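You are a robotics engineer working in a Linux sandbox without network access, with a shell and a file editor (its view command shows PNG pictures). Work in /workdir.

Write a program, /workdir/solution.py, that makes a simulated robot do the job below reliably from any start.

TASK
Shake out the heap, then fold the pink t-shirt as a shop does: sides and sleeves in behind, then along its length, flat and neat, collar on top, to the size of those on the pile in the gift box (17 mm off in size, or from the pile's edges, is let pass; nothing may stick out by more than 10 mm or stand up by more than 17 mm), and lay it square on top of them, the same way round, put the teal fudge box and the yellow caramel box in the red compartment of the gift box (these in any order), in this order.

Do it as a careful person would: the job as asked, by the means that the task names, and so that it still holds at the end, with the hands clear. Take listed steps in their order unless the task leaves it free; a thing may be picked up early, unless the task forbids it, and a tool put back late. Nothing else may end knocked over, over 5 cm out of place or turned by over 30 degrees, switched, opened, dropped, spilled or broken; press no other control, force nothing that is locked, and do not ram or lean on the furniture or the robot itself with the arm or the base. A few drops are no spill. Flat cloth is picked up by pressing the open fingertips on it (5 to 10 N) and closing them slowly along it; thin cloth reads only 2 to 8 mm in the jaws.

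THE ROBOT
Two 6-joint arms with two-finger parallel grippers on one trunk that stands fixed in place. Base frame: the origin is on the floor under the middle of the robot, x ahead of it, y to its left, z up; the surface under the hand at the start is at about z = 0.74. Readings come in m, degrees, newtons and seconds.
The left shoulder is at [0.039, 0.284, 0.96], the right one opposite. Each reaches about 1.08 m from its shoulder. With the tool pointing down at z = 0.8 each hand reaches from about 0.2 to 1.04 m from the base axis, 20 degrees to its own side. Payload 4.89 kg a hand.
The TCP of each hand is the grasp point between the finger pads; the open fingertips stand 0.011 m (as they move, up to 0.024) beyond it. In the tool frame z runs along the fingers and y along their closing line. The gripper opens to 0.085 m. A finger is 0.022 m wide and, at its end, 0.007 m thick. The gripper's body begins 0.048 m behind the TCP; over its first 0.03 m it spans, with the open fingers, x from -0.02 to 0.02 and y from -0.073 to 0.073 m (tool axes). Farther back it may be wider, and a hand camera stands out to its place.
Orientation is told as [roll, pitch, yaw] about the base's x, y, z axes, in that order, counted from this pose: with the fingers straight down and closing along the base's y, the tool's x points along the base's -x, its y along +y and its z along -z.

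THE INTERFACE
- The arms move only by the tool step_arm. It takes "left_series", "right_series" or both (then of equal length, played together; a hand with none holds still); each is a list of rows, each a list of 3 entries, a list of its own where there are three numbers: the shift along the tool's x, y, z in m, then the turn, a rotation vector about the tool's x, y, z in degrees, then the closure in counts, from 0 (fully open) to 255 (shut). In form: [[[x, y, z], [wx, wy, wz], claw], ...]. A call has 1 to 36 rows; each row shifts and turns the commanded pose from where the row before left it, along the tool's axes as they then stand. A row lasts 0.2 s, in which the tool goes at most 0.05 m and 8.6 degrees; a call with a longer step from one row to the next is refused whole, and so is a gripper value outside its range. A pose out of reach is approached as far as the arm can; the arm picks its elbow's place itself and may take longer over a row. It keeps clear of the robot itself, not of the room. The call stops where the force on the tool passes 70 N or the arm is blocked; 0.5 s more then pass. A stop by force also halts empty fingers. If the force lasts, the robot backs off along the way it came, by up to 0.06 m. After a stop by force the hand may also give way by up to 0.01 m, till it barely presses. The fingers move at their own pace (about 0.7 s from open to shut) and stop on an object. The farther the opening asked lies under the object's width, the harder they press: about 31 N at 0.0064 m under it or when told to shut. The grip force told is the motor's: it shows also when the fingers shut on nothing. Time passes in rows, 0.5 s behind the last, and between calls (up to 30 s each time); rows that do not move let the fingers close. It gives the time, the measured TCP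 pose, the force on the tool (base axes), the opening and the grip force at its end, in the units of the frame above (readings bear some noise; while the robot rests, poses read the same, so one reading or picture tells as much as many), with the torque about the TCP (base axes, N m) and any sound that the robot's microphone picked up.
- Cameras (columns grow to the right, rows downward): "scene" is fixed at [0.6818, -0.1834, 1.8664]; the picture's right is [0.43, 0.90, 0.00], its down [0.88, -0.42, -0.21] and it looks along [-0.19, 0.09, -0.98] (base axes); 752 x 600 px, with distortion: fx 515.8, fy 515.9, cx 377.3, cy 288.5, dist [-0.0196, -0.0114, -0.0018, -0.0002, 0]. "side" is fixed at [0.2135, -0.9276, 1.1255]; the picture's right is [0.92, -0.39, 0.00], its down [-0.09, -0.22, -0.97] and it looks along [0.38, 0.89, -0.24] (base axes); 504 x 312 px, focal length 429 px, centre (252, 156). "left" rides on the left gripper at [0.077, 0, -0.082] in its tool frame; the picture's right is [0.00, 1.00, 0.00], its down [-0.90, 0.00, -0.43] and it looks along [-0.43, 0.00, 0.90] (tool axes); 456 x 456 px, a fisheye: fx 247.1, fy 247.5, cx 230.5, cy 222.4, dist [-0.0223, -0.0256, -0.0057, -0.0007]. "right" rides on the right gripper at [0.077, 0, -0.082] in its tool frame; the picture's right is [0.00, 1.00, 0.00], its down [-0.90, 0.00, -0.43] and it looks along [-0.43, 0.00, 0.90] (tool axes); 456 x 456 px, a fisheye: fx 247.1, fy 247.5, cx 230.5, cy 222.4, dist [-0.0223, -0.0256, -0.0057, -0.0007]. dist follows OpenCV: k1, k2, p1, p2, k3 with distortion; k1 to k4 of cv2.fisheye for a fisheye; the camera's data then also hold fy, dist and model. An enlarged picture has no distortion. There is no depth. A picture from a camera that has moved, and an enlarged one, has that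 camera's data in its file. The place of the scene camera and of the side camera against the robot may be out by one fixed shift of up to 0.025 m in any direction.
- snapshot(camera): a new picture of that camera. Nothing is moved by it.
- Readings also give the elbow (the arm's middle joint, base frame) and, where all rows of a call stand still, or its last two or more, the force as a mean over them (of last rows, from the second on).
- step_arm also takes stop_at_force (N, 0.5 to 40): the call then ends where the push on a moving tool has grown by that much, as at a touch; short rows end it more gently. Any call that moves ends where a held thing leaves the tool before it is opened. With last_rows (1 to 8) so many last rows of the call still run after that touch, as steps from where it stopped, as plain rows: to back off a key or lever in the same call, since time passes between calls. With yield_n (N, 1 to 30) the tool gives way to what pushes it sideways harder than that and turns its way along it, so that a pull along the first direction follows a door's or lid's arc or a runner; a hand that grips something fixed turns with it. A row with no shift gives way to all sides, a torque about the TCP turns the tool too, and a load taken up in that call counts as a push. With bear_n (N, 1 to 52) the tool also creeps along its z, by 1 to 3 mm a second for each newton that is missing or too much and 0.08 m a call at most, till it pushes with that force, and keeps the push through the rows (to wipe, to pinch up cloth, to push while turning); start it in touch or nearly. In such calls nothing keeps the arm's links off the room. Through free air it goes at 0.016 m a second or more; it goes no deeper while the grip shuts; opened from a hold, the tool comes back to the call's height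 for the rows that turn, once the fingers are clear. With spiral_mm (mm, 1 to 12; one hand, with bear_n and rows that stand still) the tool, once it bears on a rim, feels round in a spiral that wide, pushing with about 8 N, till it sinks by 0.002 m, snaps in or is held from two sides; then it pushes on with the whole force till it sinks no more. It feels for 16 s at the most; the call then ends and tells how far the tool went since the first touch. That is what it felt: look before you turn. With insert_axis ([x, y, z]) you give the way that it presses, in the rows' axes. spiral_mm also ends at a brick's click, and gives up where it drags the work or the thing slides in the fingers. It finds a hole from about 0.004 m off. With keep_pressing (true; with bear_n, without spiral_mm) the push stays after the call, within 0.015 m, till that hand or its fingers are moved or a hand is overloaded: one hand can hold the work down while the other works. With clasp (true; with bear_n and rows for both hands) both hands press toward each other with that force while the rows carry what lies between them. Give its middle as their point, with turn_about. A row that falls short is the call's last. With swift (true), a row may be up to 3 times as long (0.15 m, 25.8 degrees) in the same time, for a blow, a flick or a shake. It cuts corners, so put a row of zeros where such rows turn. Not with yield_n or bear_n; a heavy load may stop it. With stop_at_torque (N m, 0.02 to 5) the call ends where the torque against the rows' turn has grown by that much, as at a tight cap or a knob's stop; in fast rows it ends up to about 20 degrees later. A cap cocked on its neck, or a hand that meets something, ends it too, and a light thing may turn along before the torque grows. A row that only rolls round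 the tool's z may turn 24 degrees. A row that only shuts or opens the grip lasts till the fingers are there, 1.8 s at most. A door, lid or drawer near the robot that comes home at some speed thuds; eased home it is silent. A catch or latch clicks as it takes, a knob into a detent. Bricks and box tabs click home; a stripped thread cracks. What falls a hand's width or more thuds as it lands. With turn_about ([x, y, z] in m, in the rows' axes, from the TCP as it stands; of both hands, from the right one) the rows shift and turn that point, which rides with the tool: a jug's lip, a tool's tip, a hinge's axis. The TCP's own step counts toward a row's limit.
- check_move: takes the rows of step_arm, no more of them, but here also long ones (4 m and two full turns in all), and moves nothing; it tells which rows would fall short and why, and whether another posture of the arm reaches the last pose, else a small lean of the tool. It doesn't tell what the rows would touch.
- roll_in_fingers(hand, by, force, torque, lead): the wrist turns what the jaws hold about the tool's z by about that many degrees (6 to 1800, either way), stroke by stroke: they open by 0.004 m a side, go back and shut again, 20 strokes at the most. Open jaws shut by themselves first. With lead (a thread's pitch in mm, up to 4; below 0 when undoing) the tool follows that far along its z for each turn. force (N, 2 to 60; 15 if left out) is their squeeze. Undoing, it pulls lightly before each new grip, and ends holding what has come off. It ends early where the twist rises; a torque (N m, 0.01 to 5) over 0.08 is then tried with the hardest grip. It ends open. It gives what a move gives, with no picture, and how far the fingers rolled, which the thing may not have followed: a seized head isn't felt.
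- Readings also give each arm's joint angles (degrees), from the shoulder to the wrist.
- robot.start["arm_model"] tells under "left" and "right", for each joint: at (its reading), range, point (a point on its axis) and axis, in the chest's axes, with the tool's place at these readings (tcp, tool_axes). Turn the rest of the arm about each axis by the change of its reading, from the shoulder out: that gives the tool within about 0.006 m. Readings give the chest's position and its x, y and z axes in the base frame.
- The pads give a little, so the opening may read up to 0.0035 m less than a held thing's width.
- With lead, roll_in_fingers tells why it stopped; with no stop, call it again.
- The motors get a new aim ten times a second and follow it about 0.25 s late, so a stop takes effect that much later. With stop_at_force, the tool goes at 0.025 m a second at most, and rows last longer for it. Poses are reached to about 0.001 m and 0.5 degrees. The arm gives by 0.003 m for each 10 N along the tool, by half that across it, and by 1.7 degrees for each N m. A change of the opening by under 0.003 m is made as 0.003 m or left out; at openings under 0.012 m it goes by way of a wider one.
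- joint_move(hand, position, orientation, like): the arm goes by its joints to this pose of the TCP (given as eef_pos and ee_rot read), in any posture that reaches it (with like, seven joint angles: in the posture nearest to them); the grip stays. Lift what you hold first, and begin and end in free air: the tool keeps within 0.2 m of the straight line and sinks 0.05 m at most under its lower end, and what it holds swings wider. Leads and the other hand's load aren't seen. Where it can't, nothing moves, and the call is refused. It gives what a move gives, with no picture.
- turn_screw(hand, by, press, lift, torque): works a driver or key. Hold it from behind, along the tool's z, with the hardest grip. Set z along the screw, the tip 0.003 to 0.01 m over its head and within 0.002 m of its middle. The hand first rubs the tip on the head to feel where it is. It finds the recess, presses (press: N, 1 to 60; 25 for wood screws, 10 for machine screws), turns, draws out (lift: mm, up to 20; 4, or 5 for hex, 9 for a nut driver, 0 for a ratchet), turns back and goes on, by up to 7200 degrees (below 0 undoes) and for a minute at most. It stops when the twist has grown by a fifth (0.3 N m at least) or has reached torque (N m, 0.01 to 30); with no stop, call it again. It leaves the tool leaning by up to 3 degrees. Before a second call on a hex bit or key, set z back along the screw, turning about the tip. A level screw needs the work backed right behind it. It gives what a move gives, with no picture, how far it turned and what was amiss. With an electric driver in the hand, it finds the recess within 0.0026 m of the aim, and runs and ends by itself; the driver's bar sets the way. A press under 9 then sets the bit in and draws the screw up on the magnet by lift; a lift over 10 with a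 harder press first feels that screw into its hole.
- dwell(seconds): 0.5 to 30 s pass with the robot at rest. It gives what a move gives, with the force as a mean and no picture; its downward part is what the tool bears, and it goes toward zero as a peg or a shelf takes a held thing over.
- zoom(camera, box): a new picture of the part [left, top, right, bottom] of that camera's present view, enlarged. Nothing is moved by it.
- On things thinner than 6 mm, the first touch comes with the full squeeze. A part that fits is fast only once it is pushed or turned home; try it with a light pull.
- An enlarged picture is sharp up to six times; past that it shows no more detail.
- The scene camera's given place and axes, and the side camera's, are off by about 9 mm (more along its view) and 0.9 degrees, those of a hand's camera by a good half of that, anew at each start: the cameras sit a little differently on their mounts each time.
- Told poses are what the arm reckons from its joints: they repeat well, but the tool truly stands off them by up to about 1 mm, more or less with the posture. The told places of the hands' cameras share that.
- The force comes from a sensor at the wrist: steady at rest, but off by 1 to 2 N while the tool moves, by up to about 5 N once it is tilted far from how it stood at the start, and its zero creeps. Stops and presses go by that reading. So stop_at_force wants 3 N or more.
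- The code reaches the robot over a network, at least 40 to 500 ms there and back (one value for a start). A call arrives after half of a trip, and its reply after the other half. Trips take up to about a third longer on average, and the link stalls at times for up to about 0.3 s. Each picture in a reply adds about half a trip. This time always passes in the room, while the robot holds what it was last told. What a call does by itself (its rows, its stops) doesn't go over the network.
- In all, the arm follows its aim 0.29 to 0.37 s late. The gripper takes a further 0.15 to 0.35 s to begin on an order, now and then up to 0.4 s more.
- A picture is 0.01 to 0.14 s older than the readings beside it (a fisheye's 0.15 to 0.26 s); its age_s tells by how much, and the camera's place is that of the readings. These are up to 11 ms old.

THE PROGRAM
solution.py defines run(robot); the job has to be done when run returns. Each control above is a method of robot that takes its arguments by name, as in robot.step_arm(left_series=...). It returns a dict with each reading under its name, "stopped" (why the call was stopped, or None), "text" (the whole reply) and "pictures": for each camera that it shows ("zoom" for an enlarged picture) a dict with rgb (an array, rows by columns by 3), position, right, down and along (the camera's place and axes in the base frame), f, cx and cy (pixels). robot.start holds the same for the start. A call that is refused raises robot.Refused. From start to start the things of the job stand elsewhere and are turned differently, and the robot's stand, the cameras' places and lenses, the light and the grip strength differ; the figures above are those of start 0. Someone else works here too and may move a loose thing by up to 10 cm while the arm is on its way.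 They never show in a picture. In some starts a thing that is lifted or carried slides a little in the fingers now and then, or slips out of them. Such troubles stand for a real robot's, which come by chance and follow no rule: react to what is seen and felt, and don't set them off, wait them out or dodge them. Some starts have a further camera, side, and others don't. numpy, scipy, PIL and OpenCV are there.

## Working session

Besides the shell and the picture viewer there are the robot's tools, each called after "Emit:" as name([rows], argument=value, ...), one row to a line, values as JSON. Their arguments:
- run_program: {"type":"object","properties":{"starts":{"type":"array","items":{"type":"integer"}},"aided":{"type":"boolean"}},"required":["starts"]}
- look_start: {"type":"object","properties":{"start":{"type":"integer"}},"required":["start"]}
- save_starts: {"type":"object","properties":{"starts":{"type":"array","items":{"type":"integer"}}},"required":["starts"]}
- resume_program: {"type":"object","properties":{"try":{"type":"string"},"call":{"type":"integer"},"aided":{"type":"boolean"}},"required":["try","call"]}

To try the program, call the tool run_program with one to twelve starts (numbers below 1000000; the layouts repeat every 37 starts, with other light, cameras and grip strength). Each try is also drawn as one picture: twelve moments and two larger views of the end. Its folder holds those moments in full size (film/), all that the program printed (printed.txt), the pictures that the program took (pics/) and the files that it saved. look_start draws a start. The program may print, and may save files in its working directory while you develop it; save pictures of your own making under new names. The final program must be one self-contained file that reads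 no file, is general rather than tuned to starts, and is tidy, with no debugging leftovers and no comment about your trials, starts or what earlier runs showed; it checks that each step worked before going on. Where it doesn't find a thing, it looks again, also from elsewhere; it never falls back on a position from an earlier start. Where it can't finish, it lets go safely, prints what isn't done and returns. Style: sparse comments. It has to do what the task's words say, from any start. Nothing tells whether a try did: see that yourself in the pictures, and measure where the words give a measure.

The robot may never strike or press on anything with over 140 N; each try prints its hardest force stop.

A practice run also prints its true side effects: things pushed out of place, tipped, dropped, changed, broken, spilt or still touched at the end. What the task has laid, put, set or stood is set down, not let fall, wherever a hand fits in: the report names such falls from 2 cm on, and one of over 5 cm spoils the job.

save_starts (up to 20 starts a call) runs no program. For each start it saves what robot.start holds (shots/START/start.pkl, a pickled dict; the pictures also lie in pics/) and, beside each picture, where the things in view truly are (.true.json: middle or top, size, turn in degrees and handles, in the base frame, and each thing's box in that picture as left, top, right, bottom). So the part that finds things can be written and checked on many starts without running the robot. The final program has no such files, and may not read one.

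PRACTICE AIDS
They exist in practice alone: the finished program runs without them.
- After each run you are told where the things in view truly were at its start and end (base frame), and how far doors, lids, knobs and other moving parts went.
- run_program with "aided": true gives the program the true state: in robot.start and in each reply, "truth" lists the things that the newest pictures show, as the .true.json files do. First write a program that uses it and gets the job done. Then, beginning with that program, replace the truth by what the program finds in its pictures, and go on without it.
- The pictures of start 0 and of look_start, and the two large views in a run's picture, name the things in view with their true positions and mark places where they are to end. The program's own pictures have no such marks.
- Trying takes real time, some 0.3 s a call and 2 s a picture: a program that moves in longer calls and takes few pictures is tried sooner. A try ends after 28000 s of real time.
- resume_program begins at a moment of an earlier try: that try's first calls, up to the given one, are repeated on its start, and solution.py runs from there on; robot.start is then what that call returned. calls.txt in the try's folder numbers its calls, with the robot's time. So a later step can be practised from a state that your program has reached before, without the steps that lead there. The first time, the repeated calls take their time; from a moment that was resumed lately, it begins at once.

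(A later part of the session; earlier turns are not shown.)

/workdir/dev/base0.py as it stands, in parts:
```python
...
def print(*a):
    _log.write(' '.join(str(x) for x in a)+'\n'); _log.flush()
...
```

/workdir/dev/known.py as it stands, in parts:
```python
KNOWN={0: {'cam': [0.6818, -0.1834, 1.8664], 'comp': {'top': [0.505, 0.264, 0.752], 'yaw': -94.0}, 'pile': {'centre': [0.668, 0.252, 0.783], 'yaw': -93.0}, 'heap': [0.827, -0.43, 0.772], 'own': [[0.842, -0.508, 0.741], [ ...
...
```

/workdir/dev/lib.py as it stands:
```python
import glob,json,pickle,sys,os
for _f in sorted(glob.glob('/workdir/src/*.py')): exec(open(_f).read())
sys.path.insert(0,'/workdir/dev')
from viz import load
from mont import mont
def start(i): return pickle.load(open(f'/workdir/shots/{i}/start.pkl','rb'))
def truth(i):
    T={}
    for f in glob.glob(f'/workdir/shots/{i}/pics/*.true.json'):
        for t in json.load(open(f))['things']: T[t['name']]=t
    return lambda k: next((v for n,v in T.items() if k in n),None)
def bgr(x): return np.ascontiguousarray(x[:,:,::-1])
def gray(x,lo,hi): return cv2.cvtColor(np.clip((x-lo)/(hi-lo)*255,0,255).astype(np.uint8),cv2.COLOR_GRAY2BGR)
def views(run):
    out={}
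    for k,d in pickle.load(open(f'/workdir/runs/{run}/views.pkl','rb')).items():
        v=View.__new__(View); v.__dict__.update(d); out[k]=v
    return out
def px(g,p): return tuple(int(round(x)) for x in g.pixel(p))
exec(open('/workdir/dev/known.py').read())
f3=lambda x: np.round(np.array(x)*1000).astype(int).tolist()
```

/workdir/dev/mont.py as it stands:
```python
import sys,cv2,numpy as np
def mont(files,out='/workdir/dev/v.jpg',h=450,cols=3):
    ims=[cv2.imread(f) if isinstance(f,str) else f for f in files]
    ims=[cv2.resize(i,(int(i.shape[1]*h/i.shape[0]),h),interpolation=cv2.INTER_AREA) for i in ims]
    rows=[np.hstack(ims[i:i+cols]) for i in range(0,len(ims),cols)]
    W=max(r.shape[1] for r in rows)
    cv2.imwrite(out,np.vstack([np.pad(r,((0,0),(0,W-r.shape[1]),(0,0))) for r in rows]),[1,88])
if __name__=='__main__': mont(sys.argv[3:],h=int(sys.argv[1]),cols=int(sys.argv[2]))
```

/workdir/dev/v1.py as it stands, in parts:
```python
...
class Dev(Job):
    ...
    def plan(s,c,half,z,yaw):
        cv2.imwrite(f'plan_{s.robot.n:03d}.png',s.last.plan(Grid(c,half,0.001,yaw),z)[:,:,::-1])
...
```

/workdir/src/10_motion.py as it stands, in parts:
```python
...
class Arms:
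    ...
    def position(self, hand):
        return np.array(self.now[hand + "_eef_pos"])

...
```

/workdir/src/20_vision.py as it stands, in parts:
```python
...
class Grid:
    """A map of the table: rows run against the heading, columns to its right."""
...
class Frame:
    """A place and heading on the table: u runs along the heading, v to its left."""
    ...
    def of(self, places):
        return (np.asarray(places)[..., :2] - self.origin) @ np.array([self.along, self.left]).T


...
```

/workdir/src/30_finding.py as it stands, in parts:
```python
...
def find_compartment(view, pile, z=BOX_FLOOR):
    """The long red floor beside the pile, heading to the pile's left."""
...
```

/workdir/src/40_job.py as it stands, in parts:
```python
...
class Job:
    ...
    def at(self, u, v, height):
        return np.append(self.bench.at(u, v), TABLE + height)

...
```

View /workdir/dev/v.jpg

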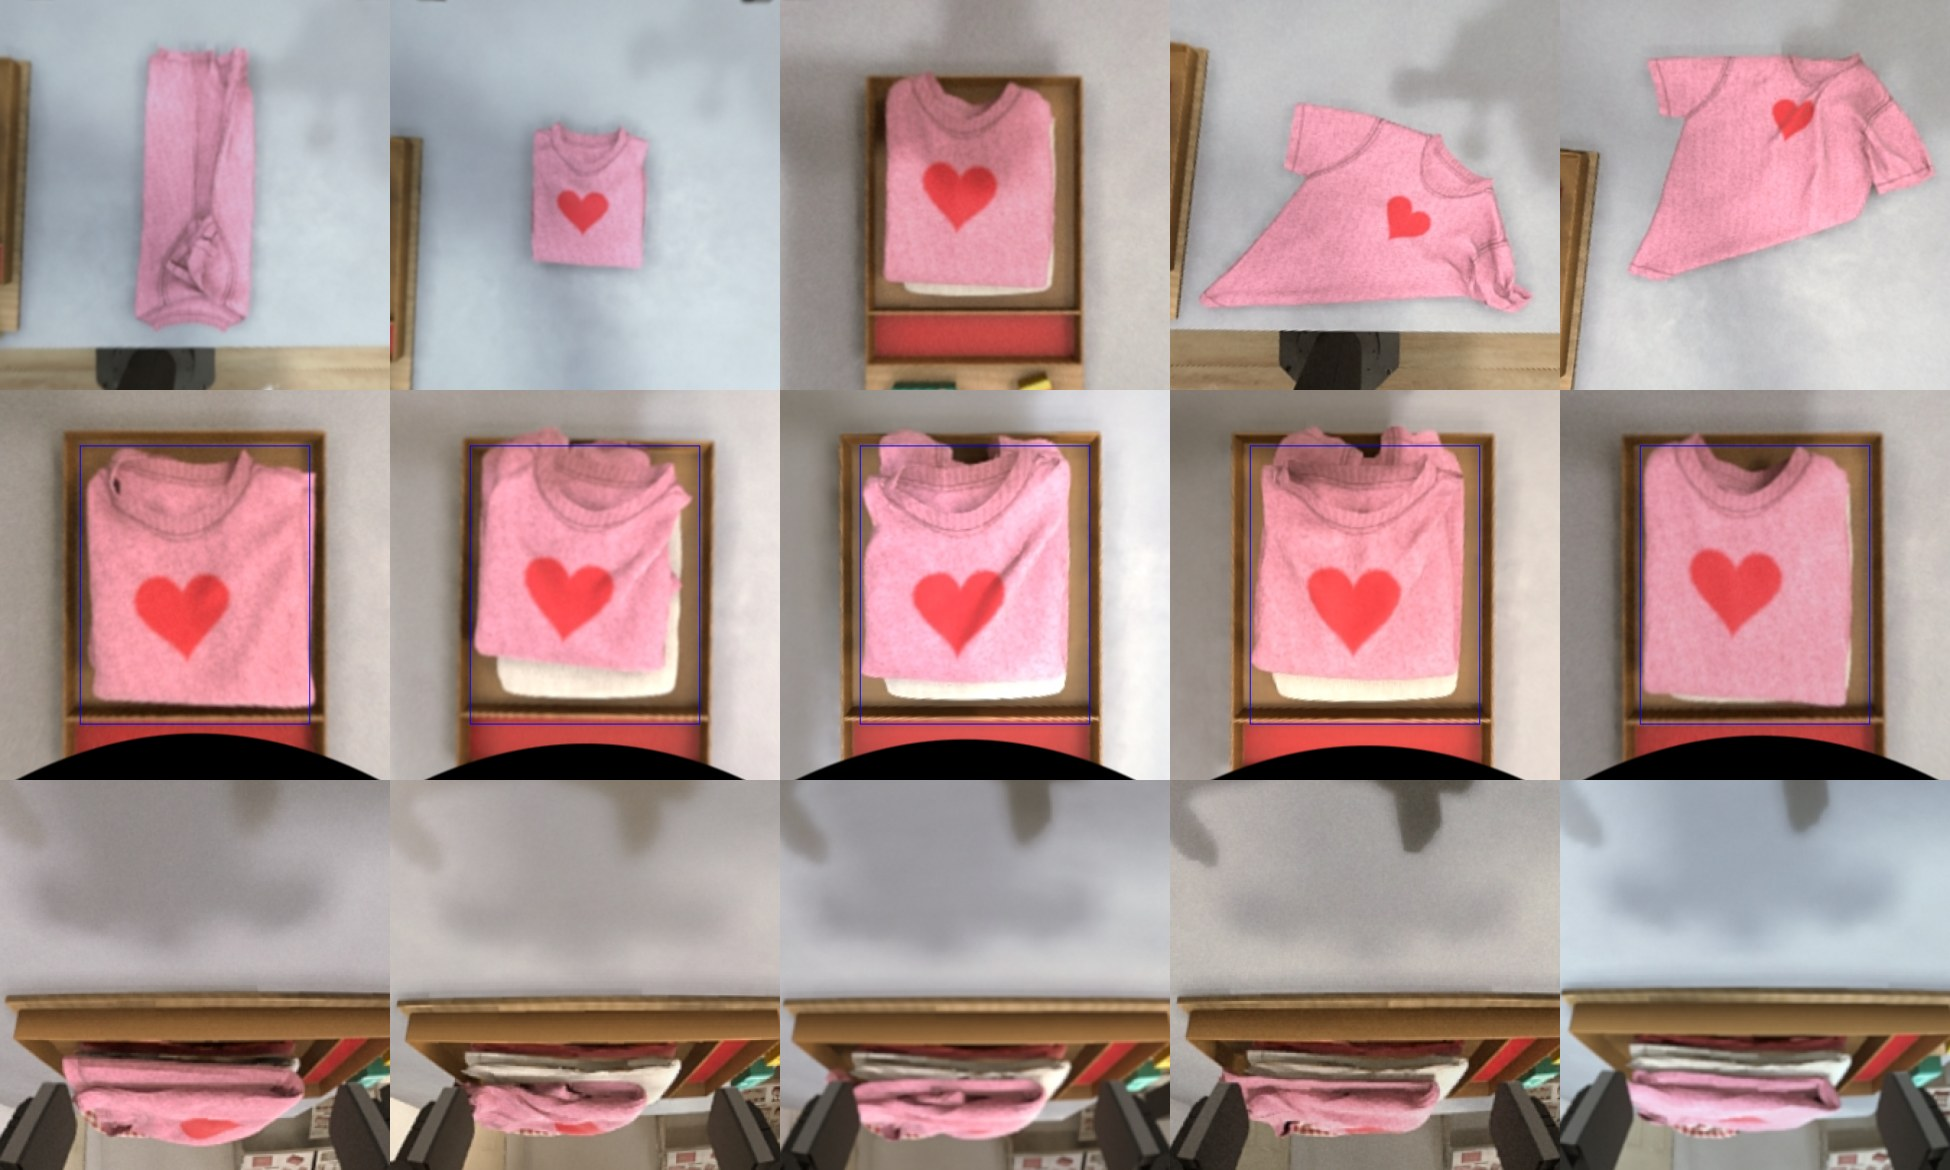

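```bash
cd /workdir && cat >> dev/lib.py <<'E'
import re
def logged(run):
    """call number -> last truth at or before it"""
    out={}; n=0; T=None
    for l in open(f'/workdir/runs/{run}/log.txt'):
        m=re.match(r'\[(\d+)\]',l)
        if m: n=int(m[1]); out[n]=T
        if l.startswith('    T'):
            m=re.match(r'\s*T (\[\[.*\]\]) (\[[^\]]*\])',l); T=np.array(json.loads(m[1])+[json.loads(m[2])]); out[n]=T
    return out
def bench_of(run):
    l=next(l for l in open(f'/workdir/runs/{run}/log.txt') if l.startswith('OFFSET'))
    m=re.search(r"bench \{'origin': array\(\[([^,]*),([^\]]*)\]\), 'yaw': (?:np.float64\()?([-0-9.e]*)",l); return Frame([float(m[1]),float(m[2])],float(m[3]))
E
cat > /tmp/t16.py <<'E'
exec(open('/workdir/dev/lib.py').read())
ims=[]
for run in sys.argv[1:]:
    V=views(run); T=logged(run); B=bench_of(run); lines=open(f'/workdir/runs/{run}/log.txt').read()
    ks=[int(x) for x in re.findall(r"\[(\d+)\] snapshot n=0 \{'camera': 'left'",lines)]; k=ks[4]
    g=Grid(B.at(0.28,-0.03),(0.18,0.3),0.001,B.yaw); im=bgr(V[k].plan(g,0.75))
    for j,p in enumerate(T[k+1]): cv2.circle(im,px(g,p),3,(255,0,0),1); cv2.putText(im,str(j),px(g,p),0,0.6,(255,0,0),1)
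    m=re.search(rf"\[{k+3}\].*\n\s*left \[([^\]]*)\]",lines); p=np.array([float(x) for x in m[1].split(',')]); cv2.drawMarker(im,px(g,p),(0,0,0),0,8)
    cv2.putText(im,run+' z3 %.3f z0 %.3f'%(T[k+1][3][2],T[k+1][0][2]),(5,20),0,0.6,(0,0,0),1); ims.append(im)
mont(ims,h=360,cols=3)
E
python3 /tmp/t16.py 015_start{1,7,11,9,18,19} 014_start{5,7,18}
python3 - <<'E'
exec(open('/workdir/dev/lib.py').read())
for i in (1,7,11,18,9):
    V=views(f'015_start{i}'); ks=list(V); K=KNOWN[i]; out=[]
    for k in (ks[2],ks[4],ks[6],ks[-5],ks[-2]):
        P=Frame(K['pile']['centre'],K['pile']['yaw']+90,0.229,0.189); c=find_compartment(V[k],P); out.append(c and (round(V[k].position[2],2),f3([c.length,c.width]),f3(P.of(c.origin)-P.of(np.array(K['comp']['top'])))))
    print(i,str(out).replace('np.float64',''))
E
```

```text
1 [((1.16), [237, 49], [-1, -1]), ((1.16), [240, 50], [-1, -1]), ((1.16), [240, 50], [0, -2]), ((1.16), [240, 50], [-1, -1]), None]
7 [((1.16), [232, 49], [0, -3]), ((1.16), [233, 47], [0, -1]), ((1.16), [233, 49], [0, -2]), ((1.16), [234, 48], [0, -2]), ((1.1), [232, 43], [3, -1])]
11 [((1.16), [237, 49], [-1, -2]), ((1.16), [237, 49], [1, 0]), ((1.16), [238, 49], [0, -1]), ((1.16), [238, 49], [0, -1]), None]
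18 [((1.16), [238, 49], [-2, 0]), ((1.16), [240, 49], [-2, 2]), ((1.16), [240, 50], [-1, 1]), ((1.16), [240, 50], [-1, 2]), ((1.1), [239, 41], [-1, 1])]
9 [((1.16), [238, 50], [-2, -1]), ((1.16), [240, 50], [-3, -1]), ((1.16), [240, 51], [-3, 0]), ((1.16), [241, 50], [-3, -1]), None]
```

View /workdir/dev/v.jpg

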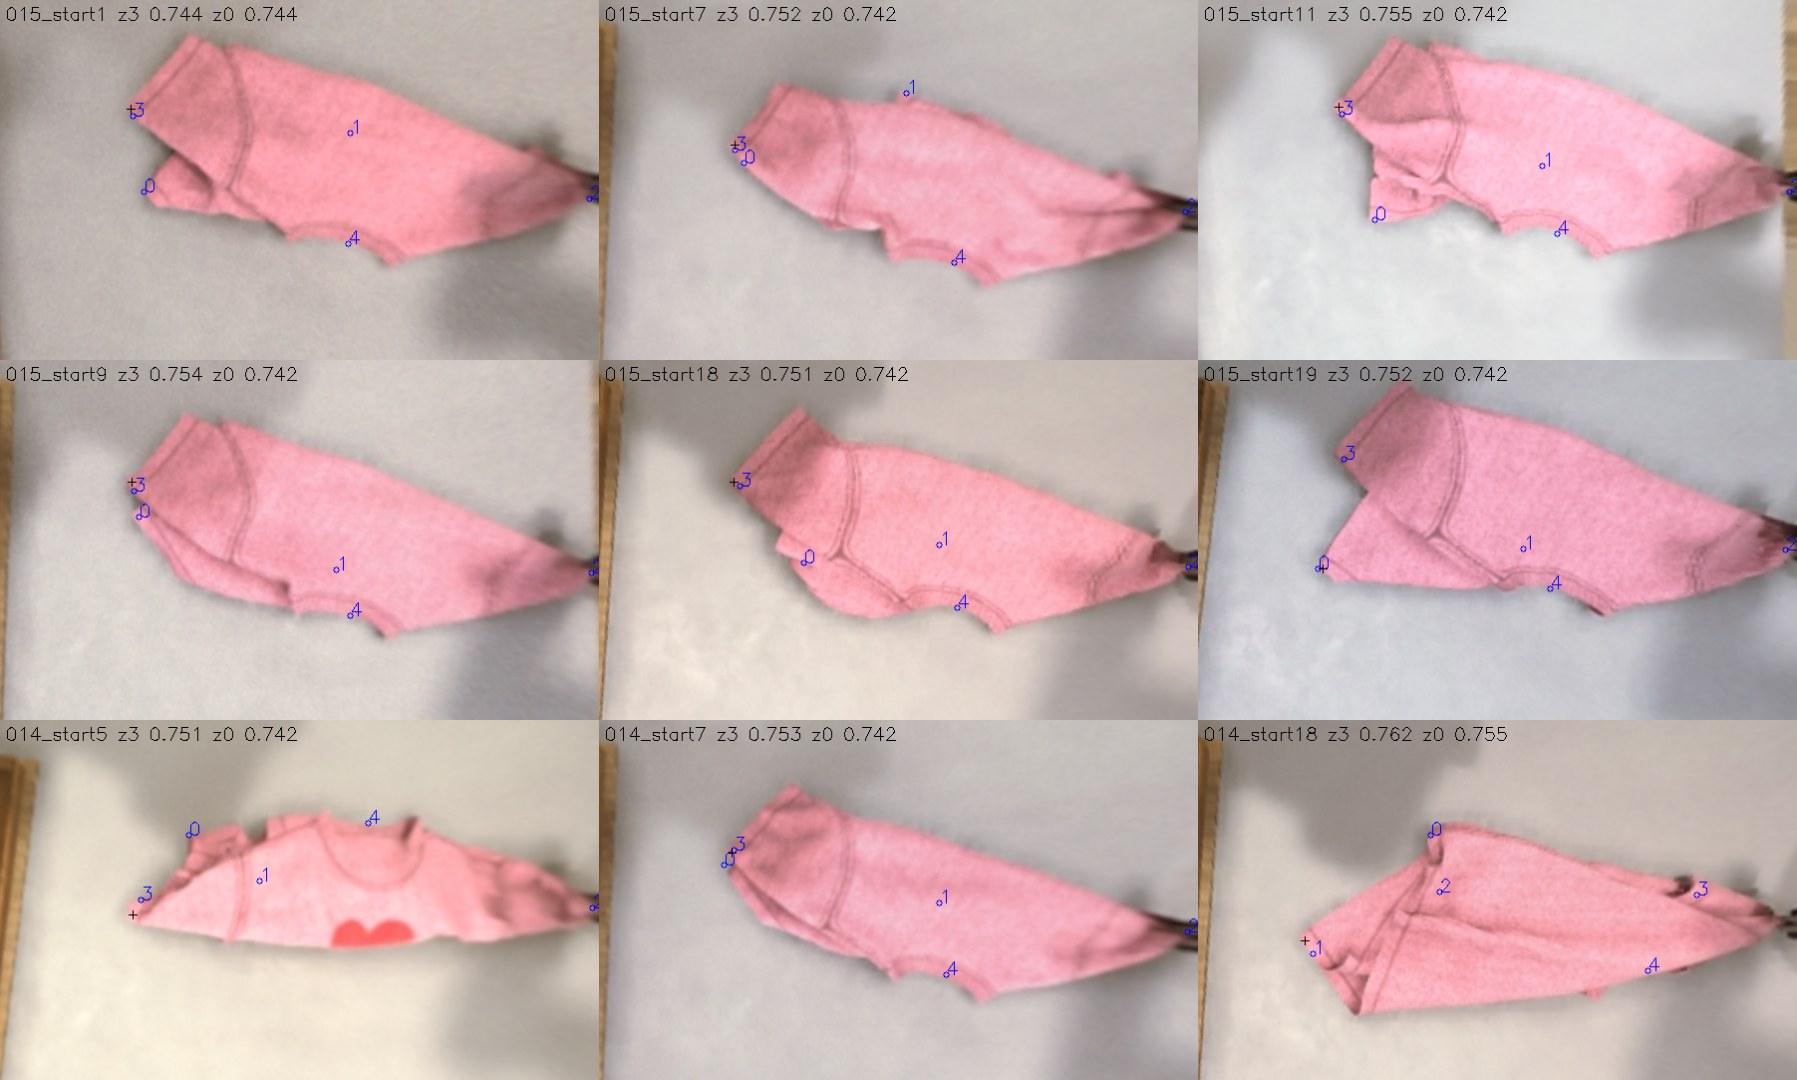

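```bash
cd /workdir && ls && wc -l src/* dev/*.py && cat src/10_motion.py
```

```text
build.sh
dev
pics
runs
shots
solution.py
src
start0
views
  279 src/10_motion.py
  147 src/20_vision.py
  120 src/30_finding.py
  281 src/40_job.py
  110 dev/base0.py
   30 dev/dbg.py
   15 dev/e1.py
   51 dev/e2.py
   41 dev/e3.py
   32 dev/e4.py
   53 dev/e5.py
  122 dev/e6.py
  155 dev/e7.py
   40 dev/e8.py
   53 dev/fake.py
    3 dev/known.py
   34 dev/lib.py
    8 dev/mont.py
   79 dev/v1.py
   31 dev/viz.py
 1684 total
import time

import cv2
import numpy as np
from scipy import ndimage, optimize
from scipy.spatial import cKDTree
from scipy.spatial.transform import Rotation

HANDS = ("left", "right")
UP = np.array([0.0, 0.0, 1.0])
TOOL_DOWN = np.diag([-1.0, 1.0, -1.0])
SHUT = 255
STRETCHED = 0.806

TABLE = 0.74
BOARD_TOP, BOX_FLOOR, PILE_TOP = TABLE + 0.008, TABLE + 0.012, TABLE + 0.052
SWEET_HEIGHT = 0.024
CLEAR = TABLE + 0.17


def unit(v):
    v = np.asarray(v, float)
    return v / (np.linalg.norm(v) + 1e-12)


def norm(v):
    return float(np.linalg.norm(v))


def rms(v):
    return float(np.sqrt(np.mean(np.square(v))))


def bearing(v):
    return float(np.degrees(np.arctan2(v[1], v[0])))


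def heading(deg):
    return np.array([np.cos(np.radians(deg)), np.sin(np.radians(deg))])


def perp(v):
    return np.array([-v[1], v[0]])


def wrap(deg, period=360.0):
    return (deg + period / 2) % period - period / 2


def claw_for(opening):
    return int(np.clip(round(SHUT * (1 - opening / 0.0852)), 0, SHUT))


def tip_length(opening):
    return 0.0239 - 2.5 * max(opening - 0.012, 0.0) ** 2


def orientation(yaw, lean):
    """Tool axes for a yaw and a lean: the way, and by how many degrees, the fingers point off the vertical."""
    tilt = Rotation.from_rotvec([lean[1], -lean[0], 0.0], degrees=True)
    return (tilt * Rotation.from_euler("z", yaw, degrees=True)).as_matrix() @ TOOL_DOWN


def fingertips_at(place, z, yaw, lean, opening=0.004):
    """Where the TCP is when the fingertips stand over a place with their lowest corner at height z."""
    axes = orientation(yaw, lean)
    corner = 0.011 * abs(axes[2, 0]) + (opening / 2 + 0.005) * abs(axes[2, 1])
    return np.append(place[:2], z + corner) - tip_length(opening) * axes[:, 2]


def apart(a, b):
    """The least room between two sets of balls."""
    return float((np.linalg.norm(a[:, None, :3] - b[None, :, :3], axis=-1) - a[:, None, 3] - b[None, :, 3]).min())


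class Pose:
    """A waypoint; what is None stays as it is."""

    def __init__(self, p=None, yaw=None, lean=None, claw=None):
        self.p = None if p is None else np.array(p, float)
        self.lean = None if lean is None else np.array(lean, float)
        self.yaw, self.claw = yaw, claw

    def after(self, other):
        pairs = zip((self.p, self.yaw, self.lean, self.claw), (other.p, other.yaw, other.lean, other.claw))
        return Pose(*(old if new is None else new for new, old in pairs))


class Arms:
    def __init__(self, robot):
        self.robot = robot
        self.now = robot.start
        self.claw = {h: SHUT if self.now[h + "_grasp_force"] > 5 else claw_for(self.opening(h)) for h in HANDS}
        self.base = {"left": np.array([0.06, 0.42, 0.96]), "right": np.array([0.06, -0.42, 0.96])}

    def position(self, hand):
        return np.array(self.now[hand + "_eef_pos"])

    def axes(self, hand):
        return Rotation.from_euler("xyz", self.now[hand + "_ee_rot"], degrees=True).as_matrix() @ TOOL_DOWN

    def force(self, hand):
        return np.array(self.now[hand + "_ft_force"])

    def opening(self, hand):
        return self.now[hand + "_opening"]

    def arm_bearing(self, hand, p):
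        d = p[:2] - self.base[hand][:2]
        offset = np.degrees(np.arcsin(min(1.0, 0.134 / max(norm(d), 1e-6))))
        return bearing(d) + (offset if hand == "left" else -offset)

    def pose(self, hand):
        p, axes = self.position(hand), self.axes(hand)
        lean = unit(axes[:2, 2]) * np.degrees(np.arccos(np.clip(-axes[2, 2], -1, 1)))
        yaw = bearing((orientation(0, lean) @ TOOL_DOWN).T @ -axes[:, 0])
        middle = self.arm_bearing(hand, p - 0.242 * axes[:, 2])
        return Pose(p, middle + wrap(yaw - middle), lean, self.claw[hand])

    def wrist(self, hand, p, along):
        """The wrist's three joints, from the tool back to the forearm's end, and the step from the arm's plane inward."""
        last = p - 0.242 * along
        across = np.append(perp(heading(self.arm_bearing(hand, last))), 0.0)
        inward = across * (-0.134 if hand == "left" else 0.134)
        middle = last - 0.1 * unit(np.cross(along, across))
        return last, middle, middle - inward, inward

    def span(self, hand, p, lean):
        """Distance from shoulder to wrist that a pose asks of the arm."""
        return norm(self.wrist(hand, p, orientation(0, lean)[:, 2])[2] - self.base[hand])

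    def body(self, hand, p, axes):
        """Balls (x, y, z, radius) that cover an arm."""
        last, middle, first, inward = self.wrist(hand, p, axes[:, 2])
        base = self.base[hand]
        span = min(norm(first - base), 0.816)
        way = unit(first - base)
        foot = (0.425 ** 2 - 0.392 ** 2 + span ** 2) / (2 * span)
        elbow = base + foot * way + np.sqrt(max(0.425 ** 2 - foot ** 2, 0.0)) * unit(UP - way[2] * way)
        x, y, z = axes.T
        links = [(base + inward, elbow + inward, 0.06), (elbow + 1.1 * inward, elbow, 0.068), (elbow, first, 0.048),
                 (first, middle, 0.05), (middle, last + 0.2 * (last - middle), 0.048),
                 (last - 0.02 * z, p - 0.085 * z, 0.045), (p - 0.06 * z - 0.055 * y, p - 0.06 * z + 0.055 * y, 0.024),
                 (p - 0.09 * z, p - 0.09 * z + 0.077 * x, 0.026), (p - 0.02 * y, p + 0.02 * y, 0.02)]
        steps = np.linspace(0, 1, 9)[:, None]
        return np.vstack([np.c_[a + steps * (b - a), np.full(len(steps), r)] for a, b, r in links])

    def gap(self, tools):
        """The least room between the two arms, for a place and axes of each tool."""
        return apart(*(self.body(h, *tools[h]) for h in HANDS))

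    def cramped(self, hand, p, lean):
        """Whether the wrist would come too near the arm's own foot."""
        wrist = p - 0.242 * orientation(0, lean)[:, 2]
        return norm(wrist[:2] - self.base[hand][:2]) < np.interp(p[2], [0.8, 0.9, 1.1], [0.29, 0.24, 0.21])

    def fits(self, hand, p, lean):
        return self.span(hand, p, lean) <= STRETCHED and not self.cramped(hand, p, lean)

    def reaching(self, hand, p, lean=(0.0, 0.0)):
        """The lean nearest to the given one with which the arm reaches p."""
        lean = np.array(lean, float)
        if self.fits(hand, p, lean):
            return lean
        outward = unit(p[:2] - self.base[hand][:2])
        most = (-45.0 if self.cramped(hand, p, lean) else 80.0) * outward
        low, high = 0.0, 1.0
        for _ in range(9):
            mid = (low + high) / 2
            low, high = (low, mid) if self.fits(hand, p, lean + mid * (most - lean)) else (mid, high)
        return lean + high * (most - lean)

    def tips_at(self, hand, place, z, yaw, lean=(0.0, 0.0), opening=0.004):
        """The pose that brings the fingertips to height z over a place, leaning more where the reach asks for it."""
        for _ in range(2):
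            lean = self.reaching(hand, fingertips_at(place, z, yaw, lean, opening), lean)
        return Pose(fingertips_at(place, z, yaw, lean, opening), yaw, lean)

    def tips(self, hand):
        return self.position(hand) + tip_length(self.opening(hand)) * self.axes(hand)[:, 2]

    def yaw_for(self, hand, place, yaw, period=360.0):
        """The equivalent yaw nearest to the middle of the wrist's range."""
        middle = self.arm_bearing(hand, np.asarray(place))
        return middle + wrap(yaw - middle, period)

    def path(self, ways, step, turn):
        """Yields the tools' places and axes, and the claws, from row to row."""
        at = {h: self.pose(h) for h in ways}
        for i in range(max(len(w) for w in ways.values())):
            goal = {h: w[i].after(at[h]) if i < len(w) else at[h] for h, w in ways.items()}
            ends = {h: [self.reaching(h, q.p, q.lean) for q in (at[h], goal[h])] for h in ways}
            count = max(max(norm(goal[h].p - at[h].p) / step,
                            np.hypot(goal[h].yaw - at[h].yaw, norm(ends[h][1] - ends[h][0])) / turn) for h in ways)
            count = max(1, int(np.ceil(count - 1e-6)))
            for k in range(1, count + 1):
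                t, tools = k / count, {}
                for h in ways:
                    p = at[h].p + t * (goal[h].p - at[h].p)
                    lean = self.reaching(h, p, ends[h][0] + t * (ends[h][1] - ends[h][0]))
                    tools[h] = (p, orientation(at[h].yaw + t * (goal[h].yaw - at[h].yaw), lean))
                yield tools, {h: goal[h].claw for h in ways}
            at = goal

    def room(self, ways):
        """The least gap between the arms along the ways."""
        still = {h: (self.position(h), self.axes(h)) for h in HANDS}
        return min(self.gap({**still, **tools}) for tools, _ in self.path(ways, 0.05, 15.0))

    def rows(self, ways, step, turn):
        state = {h: (self.position(h) - self.give(h), self.axes(h)) for h in ways}
        series = {h: [] for h in ways}
        for tools, claws in self.path(ways, step, turn):
            self.append_rows(series, state, tools, claws, max(step, 0.048), max(turn, 8.2))
        return series

    @staticmethod
    def append_rows(series, state, targets, claws, longest, widest):
        turns = {h: Rotation.from_matrix(state[h][1].T @ axes) for h, (_, axes) in targets.items()}
        parts = max(max(norm(p - state[h][0]) / longest, np.degrees(turns[h].magnitude()) / widest)
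                    for h, (p, _) in targets.items())
        parts = max(1, int(np.ceil(parts - 0.03)))
        for h, (p, _) in targets.items():
            shift, turn = (p - state[h][0]) / parts, turns[h].as_rotvec(degrees=True) / parts
            for _ in range(parts):
                here, axes = state[h]
                series[h].append([(axes.T @ shift).tolist(), turn.tolist(), int(claws[h])])
                state[h] = (here + shift, axes @ Rotation.from_rotvec(turn, degrees=True).as_matrix())

    def give(self, hand):
        """How far a push from below holds the tool off its commanded place."""
        push = self.force(hand)[2]
        return UP * 0.0003 * push if push > 3 and self.axes(hand)[2, 2] < -0.8 else np.zeros(3)

    def play(self, series, **options):
        """Runs rows; False where a stop or the reach cut them short."""
        for first in range(0, len(next(iter(series.values()))), 36):
            part = {h: rows[first:first + 36] for h, rows in series.items()}
            self.now = self.robot.step_arm(**{h + "_series": rows for h, rows in part.items()}, **options)
            self.claw.update({h: rows[-1][2] for h, rows in part.items()})
            if self.now["stopped"] or "out of reach" in self.now["text"]:
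                return False
        return True

    def go(self, ways, step=0.048, turn=8.0, **options):
        """Leads the hands through their waypoints, in step with each other."""
        ways = {h: w if isinstance(w, list) else [w] for h, w in ways.items()}
        if step > 0.048 or turn > 8.2:
            options["swift"] = True
        return self.play(self.rows(ways, step, turn), **options)

    def work_claws(self, hands, claws, **options):
        return self.play({h: [[[0, 0, 0], [0, 0, 0], c] for c in claws] for h in hands}, **options)

    def travel(self, goals, settle=0):
        """Takes empty hands to their goals, above all that stands on the table and clear of each other."""
        ways = {}
        for h, goal in goals.items():
            here = self.pose(h)
            goal = goal.after(here)
            floor = CLEAR if norm(goal.p[:2] - here.p[:2]) > 0.08 else 0.0
            over = np.append(goal.p[:2], max(goal.p[2], floor))
            ways[h] = [Pose(np.append(here.p[:2], max(here.p[2], floor))), Pose(over, goal.yaw, goal.lean, goal.claw), goal]
        plans = [ways]
        if len(ways) == 2:
            for first, second in (HANDS, HANDS[::-1]):
                rise, *rest = ways[second]
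                aside = self.parked(second)
                halfway = Pose((aside.p + rest[0].p) / 2, rest[0].yaw, rest[0].lean)
                plans += [{first: ways[first], second: [rise, wait, Pose(), *rest]} for wait in (Pose(), halfway, aside)]
            plans.append({h: [w[0], self.parked(h), *w[1:]] for h, w in ways.items()})
        plan = next((plan for plan in plans if self.room(plan) > 0.015), None) or max(plans, key=self.room)
        longest = max(len(w) for w in plan.values())
        plan = {h: w + [Pose()] * (longest + settle - len(w)) for h, w in plan.items()}
        return self.go(plan, step=0.11, turn=20.0)

    def parked(self, hand):
        side = 1 if hand == "left" else -1
        return Pose([0.45, side * 0.5, 1.08], side * 20.0, (0, 0))
```

```bash
cd /workdir && cat src/20_vision.py src/30_finding.py
```

```text
class View:
    """A picture with the camera that took it."""

    def __init__(self, picture):
        self.rgb = np.asarray(picture["rgb"])
        self.position = np.array(picture["position"], float)
        self.axes = np.array([picture[k] for k in ("right", "down", "along")], float).T
        self.focal = np.array([picture["f"], picture.get("fy", picture["f"])], float)
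        self.centre = np.array([picture["cx"], picture["cy"]], float)
        self.model, self.dist = picture.get("model"), picture.get("dist")

    def project(self, points):
        x, y, z = np.moveaxis((np.asarray(points, float) - self.position) @ self.axes, -1, 0)
        if self.model == "fisheye":
            r = np.hypot(x, y) + 1e-12
            angle = np.minimum(np.arctan2(r, z), 1.3)
            scale = angle * np.polyval([*self.dist[::-1], 1.0], angle ** 2) / r
            return np.stack([x * scale, y * scale], -1) * self.focal + self.centre
        x, y = x / np.maximum(z, 1e-3), y / np.maximum(z, 1e-3)
        if self.dist is not None:
            k1, k2, p1, p2, k3 = self.dist
            r2 = np.minimum(x * x + y * y, 1.5)
            scale = 1 + r2 * (k1 + r2 * (k2 + r2 * k3))
            x, y = x * scale + 2 * p1 * x * y + p2 * (r2 + 2 * x * x), y * scale + p1 * (r2 + 2 * y * y) + 2 * p2 * x * y
        return np.stack([x, y], -1) * self.focal + self.centre

    def plan(self, grid, z):
        """The picture as seen from straight above, true for what lies at height z; black where it has nothing."""
        at = self.project(grid.points(z)).astype(np.float32)
        return cv2.remap(self.rgb, at[..., 0], at[..., 1], cv2.INTER_LINEAR)

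    def tints(self, grid, z):
        """Plans of the log ratios red to green and blue to green, counted from the table's grey, and of brightness."""
        rgb = cv2.GaussianBlur(self.rgb.astype(np.float32), (0, 0), 0.6)
        logs = np.log(rgb + 8.0)
        red, blue, light = logs[..., 0] - logs[..., 1], logs[..., 2] - logs[..., 1], rgb.max(-1)
        grey = (np.abs(red) < 0.12) & (blue > -0.12) & (blue < 0.25) & (light > 80) & (light < 250)
        if grey.sum() > 200:
            red, blue = red - np.median(red[grey]), blue - np.median(blue[grey])
        at = self.project(grid.points(z)).astype(np.float32)
        return Tints(*(cv2.remap(layer, at[..., 0], at[..., 1], cv2.INTER_LINEAR) for layer in (red, blue, light)))


class Tints:
    def __init__(self, red, blue, light):
        self.red, self.blue, self.light = red, blue, light

    def pink(self):
        washed = (self.light >= 248) & (self.red > 0.08)
        return ((self.red > 0.19) | washed) & (self.red < 0.62) & (self.blue > -0.04) & (self.light > 45)

    def scarlet(self):
        return (self.red > 0.55) & (self.blue > -0.28) & (self.light > 55)

    def pale(self):
        return (np.abs(self.red) < 0.17) & (self.blue > -0.24) & (self.light > 85)

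    def teal(self):
        return (self.red < -0.25) & (self.light > 60)

    def yellow(self):
        return (self.blue + self.red < -0.3) & (self.red < 0.35) & (self.light > 120)


class Grid:
    """A map of the table: rows run against the heading, columns to its right."""

    def __init__(self, centre, half, cell, yaw=0.0):
        self.centre, self.cell = np.array(centre[:2], float), cell
        self.shape = tuple(int(round(2 * h / cell)) + 1 for h in np.broadcast_to(half, 2))
        self.axes = -np.array([perp(heading(yaw)), heading(yaw)])
        self.middle = (np.array(self.shape[::-1]) - 1) / 2

    def place(self, pixels):
        return self.centre + (np.asarray(pixels, float) - self.middle) @ self.axes * self.cell

    def pixel(self, places):
        return (np.asarray(places, float)[..., :2] - self.centre) @ self.axes.T / self.cell + self.middle

    def points(self, z):
        rows, columns = np.mgrid[:self.shape[0], :self.shape[1]]
        return np.dstack([self.place(np.dstack([columns, rows])), np.broadcast_to(z, self.shape)])

    def disc(self, radius):
        size = 2 * max(1, int(round(radius / self.cell))) + 1
        return cv2.getStructuringElement(cv2.MORPH_ELLIPSE, (size, size))

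    def opened(self, mask, radius):
        return cv2.morphologyEx(mask.astype(np.uint8), cv2.MORPH_OPEN, self.disc(radius)) > 0

    def closed(self, mask, radius):
        return cv2.morphologyEx(mask.astype(np.uint8), cv2.MORPH_CLOSE, self.disc(radius)) > 0

    def grown(self, mask, radius):
        return cv2.dilate(mask.astype(np.uint8), self.disc(radius)) > 0

    def blobs(self, mask, least, most=np.inf):
        """The connected parts with an area in that range, largest first, their holes filled."""
        labels = ndimage.label(mask)[0]
        areas = np.bincount(labels.ravel())[1:] * self.cell ** 2
        return [ndimage.binary_fill_holes(labels == i + 1) for i in np.argsort(-areas) if least <= areas[i] <= most]

    def centroid(self, mask):
        return self.place(ndimage.center_of_mass(mask)[::-1])

    def outline(self, mask):
        contours = cv2.findContours(mask.astype(np.uint8), cv2.RETR_EXTERNAL, cv2.CHAIN_APPROX_NONE)[0]
        return self.place(max(contours, key=cv2.contourArea)[:, 0])


class Frame:
    """A place and heading on the table: u runs along the heading, v to its left."""

    def __init__(self, origin, yaw, length=0.0, width=0.0):
        self.origin, self.yaw, self.length, self.width = np.array(origin[:2], float), yaw, length, width
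        self.along, self.left = heading(yaw), perp(heading(yaw))

    def at(self, u, v=0.0):
        return self.origin + u * self.along + v * self.left

    def of(self, places):
        return (np.asarray(places)[..., :2] - self.origin) @ np.array([self.along, self.left]).T


def rectangle(points, facing):
    """The least rectangle round the points; its long side heads within a quarter turn of facing."""
    centre, (length, width), yaw = cv2.minAreaRect((points * 1000).astype(np.float32))
    if width > length:
        length, width, yaw = width, length, yaw + 90
    return Frame(np.array(centre) / 1000, facing + wrap(yaw - facing, 180), length / 1000, width / 1000)


def squared(outline, frame, band=(-0.35, 0.3)):
    """The frame turned onto the outline's midline within a band of its length, and set round the outline."""
    for _ in range(2):
        u, v = frame.of(outline).T
        stations = np.linspace(*band, 12) * np.ptp(u) + (u.min() + u.max()) / 2
        middles = [(v[near].min() + v[near].max()) / 2 for near in np.abs(u - stations[:, None]) < 0.004]
        frame = Frame(frame.origin, frame.yaw + np.degrees(np.arctan(np.polyfit(stations, middles, 1)[0])))
    low, high = frame.of(outline).min(0), frame.of(outline).max(0)
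    return Frame(frame.at(*(low + high) / 2), frame.yaw, *(high - low))


def farthest(points, way):
    return points[np.argmax(points @ way)]


def find_cloth(view, around, half, cell=0.001, z=TABLE + 0.005):
    """The outline of the pink shirt, or None."""
    grid = Grid(around, half, cell)
    blobs = grid.blobs(grid.opened(view.tints(grid, z).pink(), 0.004), 0.008)
    return grid.outline(blobs[0]) if blobs else None


def find_pile(view, around, half, cell=0.001):
    """The top shirt of the pile: a pale rectangle round a red print."""
    grid = Grid(around, half, cell)
    tints = view.tints(grid, PILE_TOP)
    pale = grid.opened(tints.pale(), 0.004)
    for top in grid.blobs(pale, 0.025, 0.055):
        pile = rectangle(grid.outline(top), 0.0)
        printed = (top & tints.scarlet()).sum() * cell ** 2 > 0.001
        if printed and top.sum() * cell ** 2 > 0.85 * pile.length * pile.width and pile.length < 1.5 * pile.width:
            return squared(grid.outline(top), pile)
    return None


def find_compartment(view, pile, z=BOX_FLOOR):
    """The long red floor beside the pile, heading to the pile's left."""
    grid = Grid(pile.origin, 0.3, 0.001)
    red = grid.opened(view.tints(grid, z).scarlet(), 0.004)
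    for blob in grid.blobs(red, 0.006, 0.025):
        floor = rectangle(grid.outline(blob), pile.yaw + 90)
        if floor.length > 3 * floor.width and floor.length > 0.8 * pile.width:
            return floor
    return None


def find_table_edge(view, pile):
    """The table's near edge to the right of the gift box, heading into the table; None where it isn't seen."""
    best, edge = 0.45, None
    for yaw in pile.yaw + np.arange(-14, 14.1, 1.0):
        grid = Grid(pile.at(-0.3, -0.42), (0.16, 0.2), 0.004, yaw)
        tints = view.tints(grid, TABLE)
        seen = tints.light > 12
        floor = np.where(tints.light < 70, 1.0, np.clip((-tints.blue - 0.06) / 0.1, 0, 1))
        rise = ((floor[2:] - floor[:-2]) * (seen[2:] & seen[:-2])).mean(1)
        rise = np.convolve(rise, [0.25, 0.5, 0.25], "same")
        if rise.max() > best:
            best, edge = rise.max(), Frame(grid.place([grid.middle[0], np.argmax(rise) + 1]), yaw)
    return edge


def find_cuff(view, around):
    """The square-ended, stitched tab that sticks out of a heap.

    Gives a score, and a frame that heads outward from the tab's end, near its longer side: the sleeve's top.
    """
    outline = find_cloth(view, around, 0.28, z=TABLE + 0.002)
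    if outline is None:
        return -np.inf, None
    grid = Grid(around, 0.28, 0.001)
    shade = np.log(cv2.GaussianBlur(view.plan(grid, TABLE + 0.002).astype(np.float32).sum(-1), (0, 0), 0.8) + 10)
    tree, inside = cKDTree(outline), outline.mean(0)
    rim = np.array([(0.0, v) for v in np.linspace(-0.031, 0.031, 11)]
                   + [(-u, side * 0.039) for side in (1, -1) for u in (0.008, 0.014, 0.02, 0.028, 0.036)])
    band = np.mgrid[-0.02:-0.0025:0.001, -0.03:0.031:0.002][..., None]
    best = (-np.inf, None)
    for first in outline[::3]:
        for second in outline[np.abs(np.linalg.norm(outline - first, axis=1) - 0.06) < 0.0007]:
            tab = Frame((first + second) / 2, bearing(second - first) - 90)
            if tab.along @ unit(tab.origin - inside) > 0.6:
                off = tree.query(tab.at(rim[:, :1], rim[:, 1:]))[0]
                left, right = rms(off[11:16]), rms(off[16:])
                misfit = 0.5 * rms(off[:11]) + 0.6 * rms(off[[11, 12, 16, 17]]) + min(left, right)
                across = cv2.remap(shade, grid.pixel(tab.at(*band)).astype(np.float32), None, cv2.INTER_LINEAR)
                across = ndimage.uniform_filter1d(across, 5, axis=1)
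                stitch = np.percentile((np.minimum(across[:-8], across[8:]) - across[4:-4]).max(0), 20)
                score = 80 * min(stitch, 0.1) - 1000 * misfit
                if score > best[0]:
                    best = (score, Frame(tab.at(0, np.sign(right - left) * 0.023), tab.yaw))
    return best


def find_sweet(view, around, half, colour, z):
    """The lid of a sweet box, its top at height z."""
    grid = Grid(around, half, 0.0007)
    tints = view.tints(grid, z)
    for blob in grid.blobs(grid.closed(grid.opened(getattr(tints, colour)(), 0.0007), 0.011), 0.0013, 0.0045):
        lid = rectangle(grid.outline(blob), 90.0)
        if 1.5 < lid.length / lid.width < 2.7:
            return lid
    return None


def shift_between(first, second, around, half, z):
    """How far the things round a place lie in the second view from where they lie in the first."""
    grid = Grid(around, half, 0.001)
    plans = [cv2.GaussianBlur(view.tints(grid, z).red.clip(0, 0.6), (0, 0), 1.5) for view in (first, second)]
    margin = 35
    match = cv2.matchTemplate(plans[1], plans[0][margin:-margin, margin:-margin], cv2.TM_CCOEFF_NORMED)
    _, quality, _, best = cv2.minMaxLoc(match)
    return (np.array(best) - margin) @ grid.axes * grid.cell if quality > 0.85 else None


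def hem_corners(outline, frame):
    """The far corners of a spread shirt, left and right."""
    return [farthest(outline, frame.along + side * frame.left) for side in (1, -1)]


def flat_shirt(outline, frame):
    """A frame at the middle of a spread shirt's hem, heading away from its collar, with the size of its body."""
    left, right = hem_corners(outline, frame)
    shirt = Frame((left + right) / 2, bearing(left - right) - 90)
    u, v = shirt.of(outline).T
    seams = [(u < -0.03) & (u > -0.19) & (side * v > 0.1) for side in (1, -1)]
    if min(seam.sum() for seam in seams) < 30:
        return None
    fits = [np.polyfit(u[seam], v[seam], 1) for seam in seams]
    slope, offset = np.mean(fits, 0)
    width = np.polyval(fits[0] - fits[1], -0.1)
    shirt = Frame(shirt.at(0, offset), shirt.yaw + np.degrees(np.arctan(slope)))
    u, v = shirt.of(outline).T
    hem = np.median(u[(np.abs(v) < 0.1) & (u > -0.1)])
    return Frame(shirt.at(hem), shirt.yaw, hem - u.min(), width)
```

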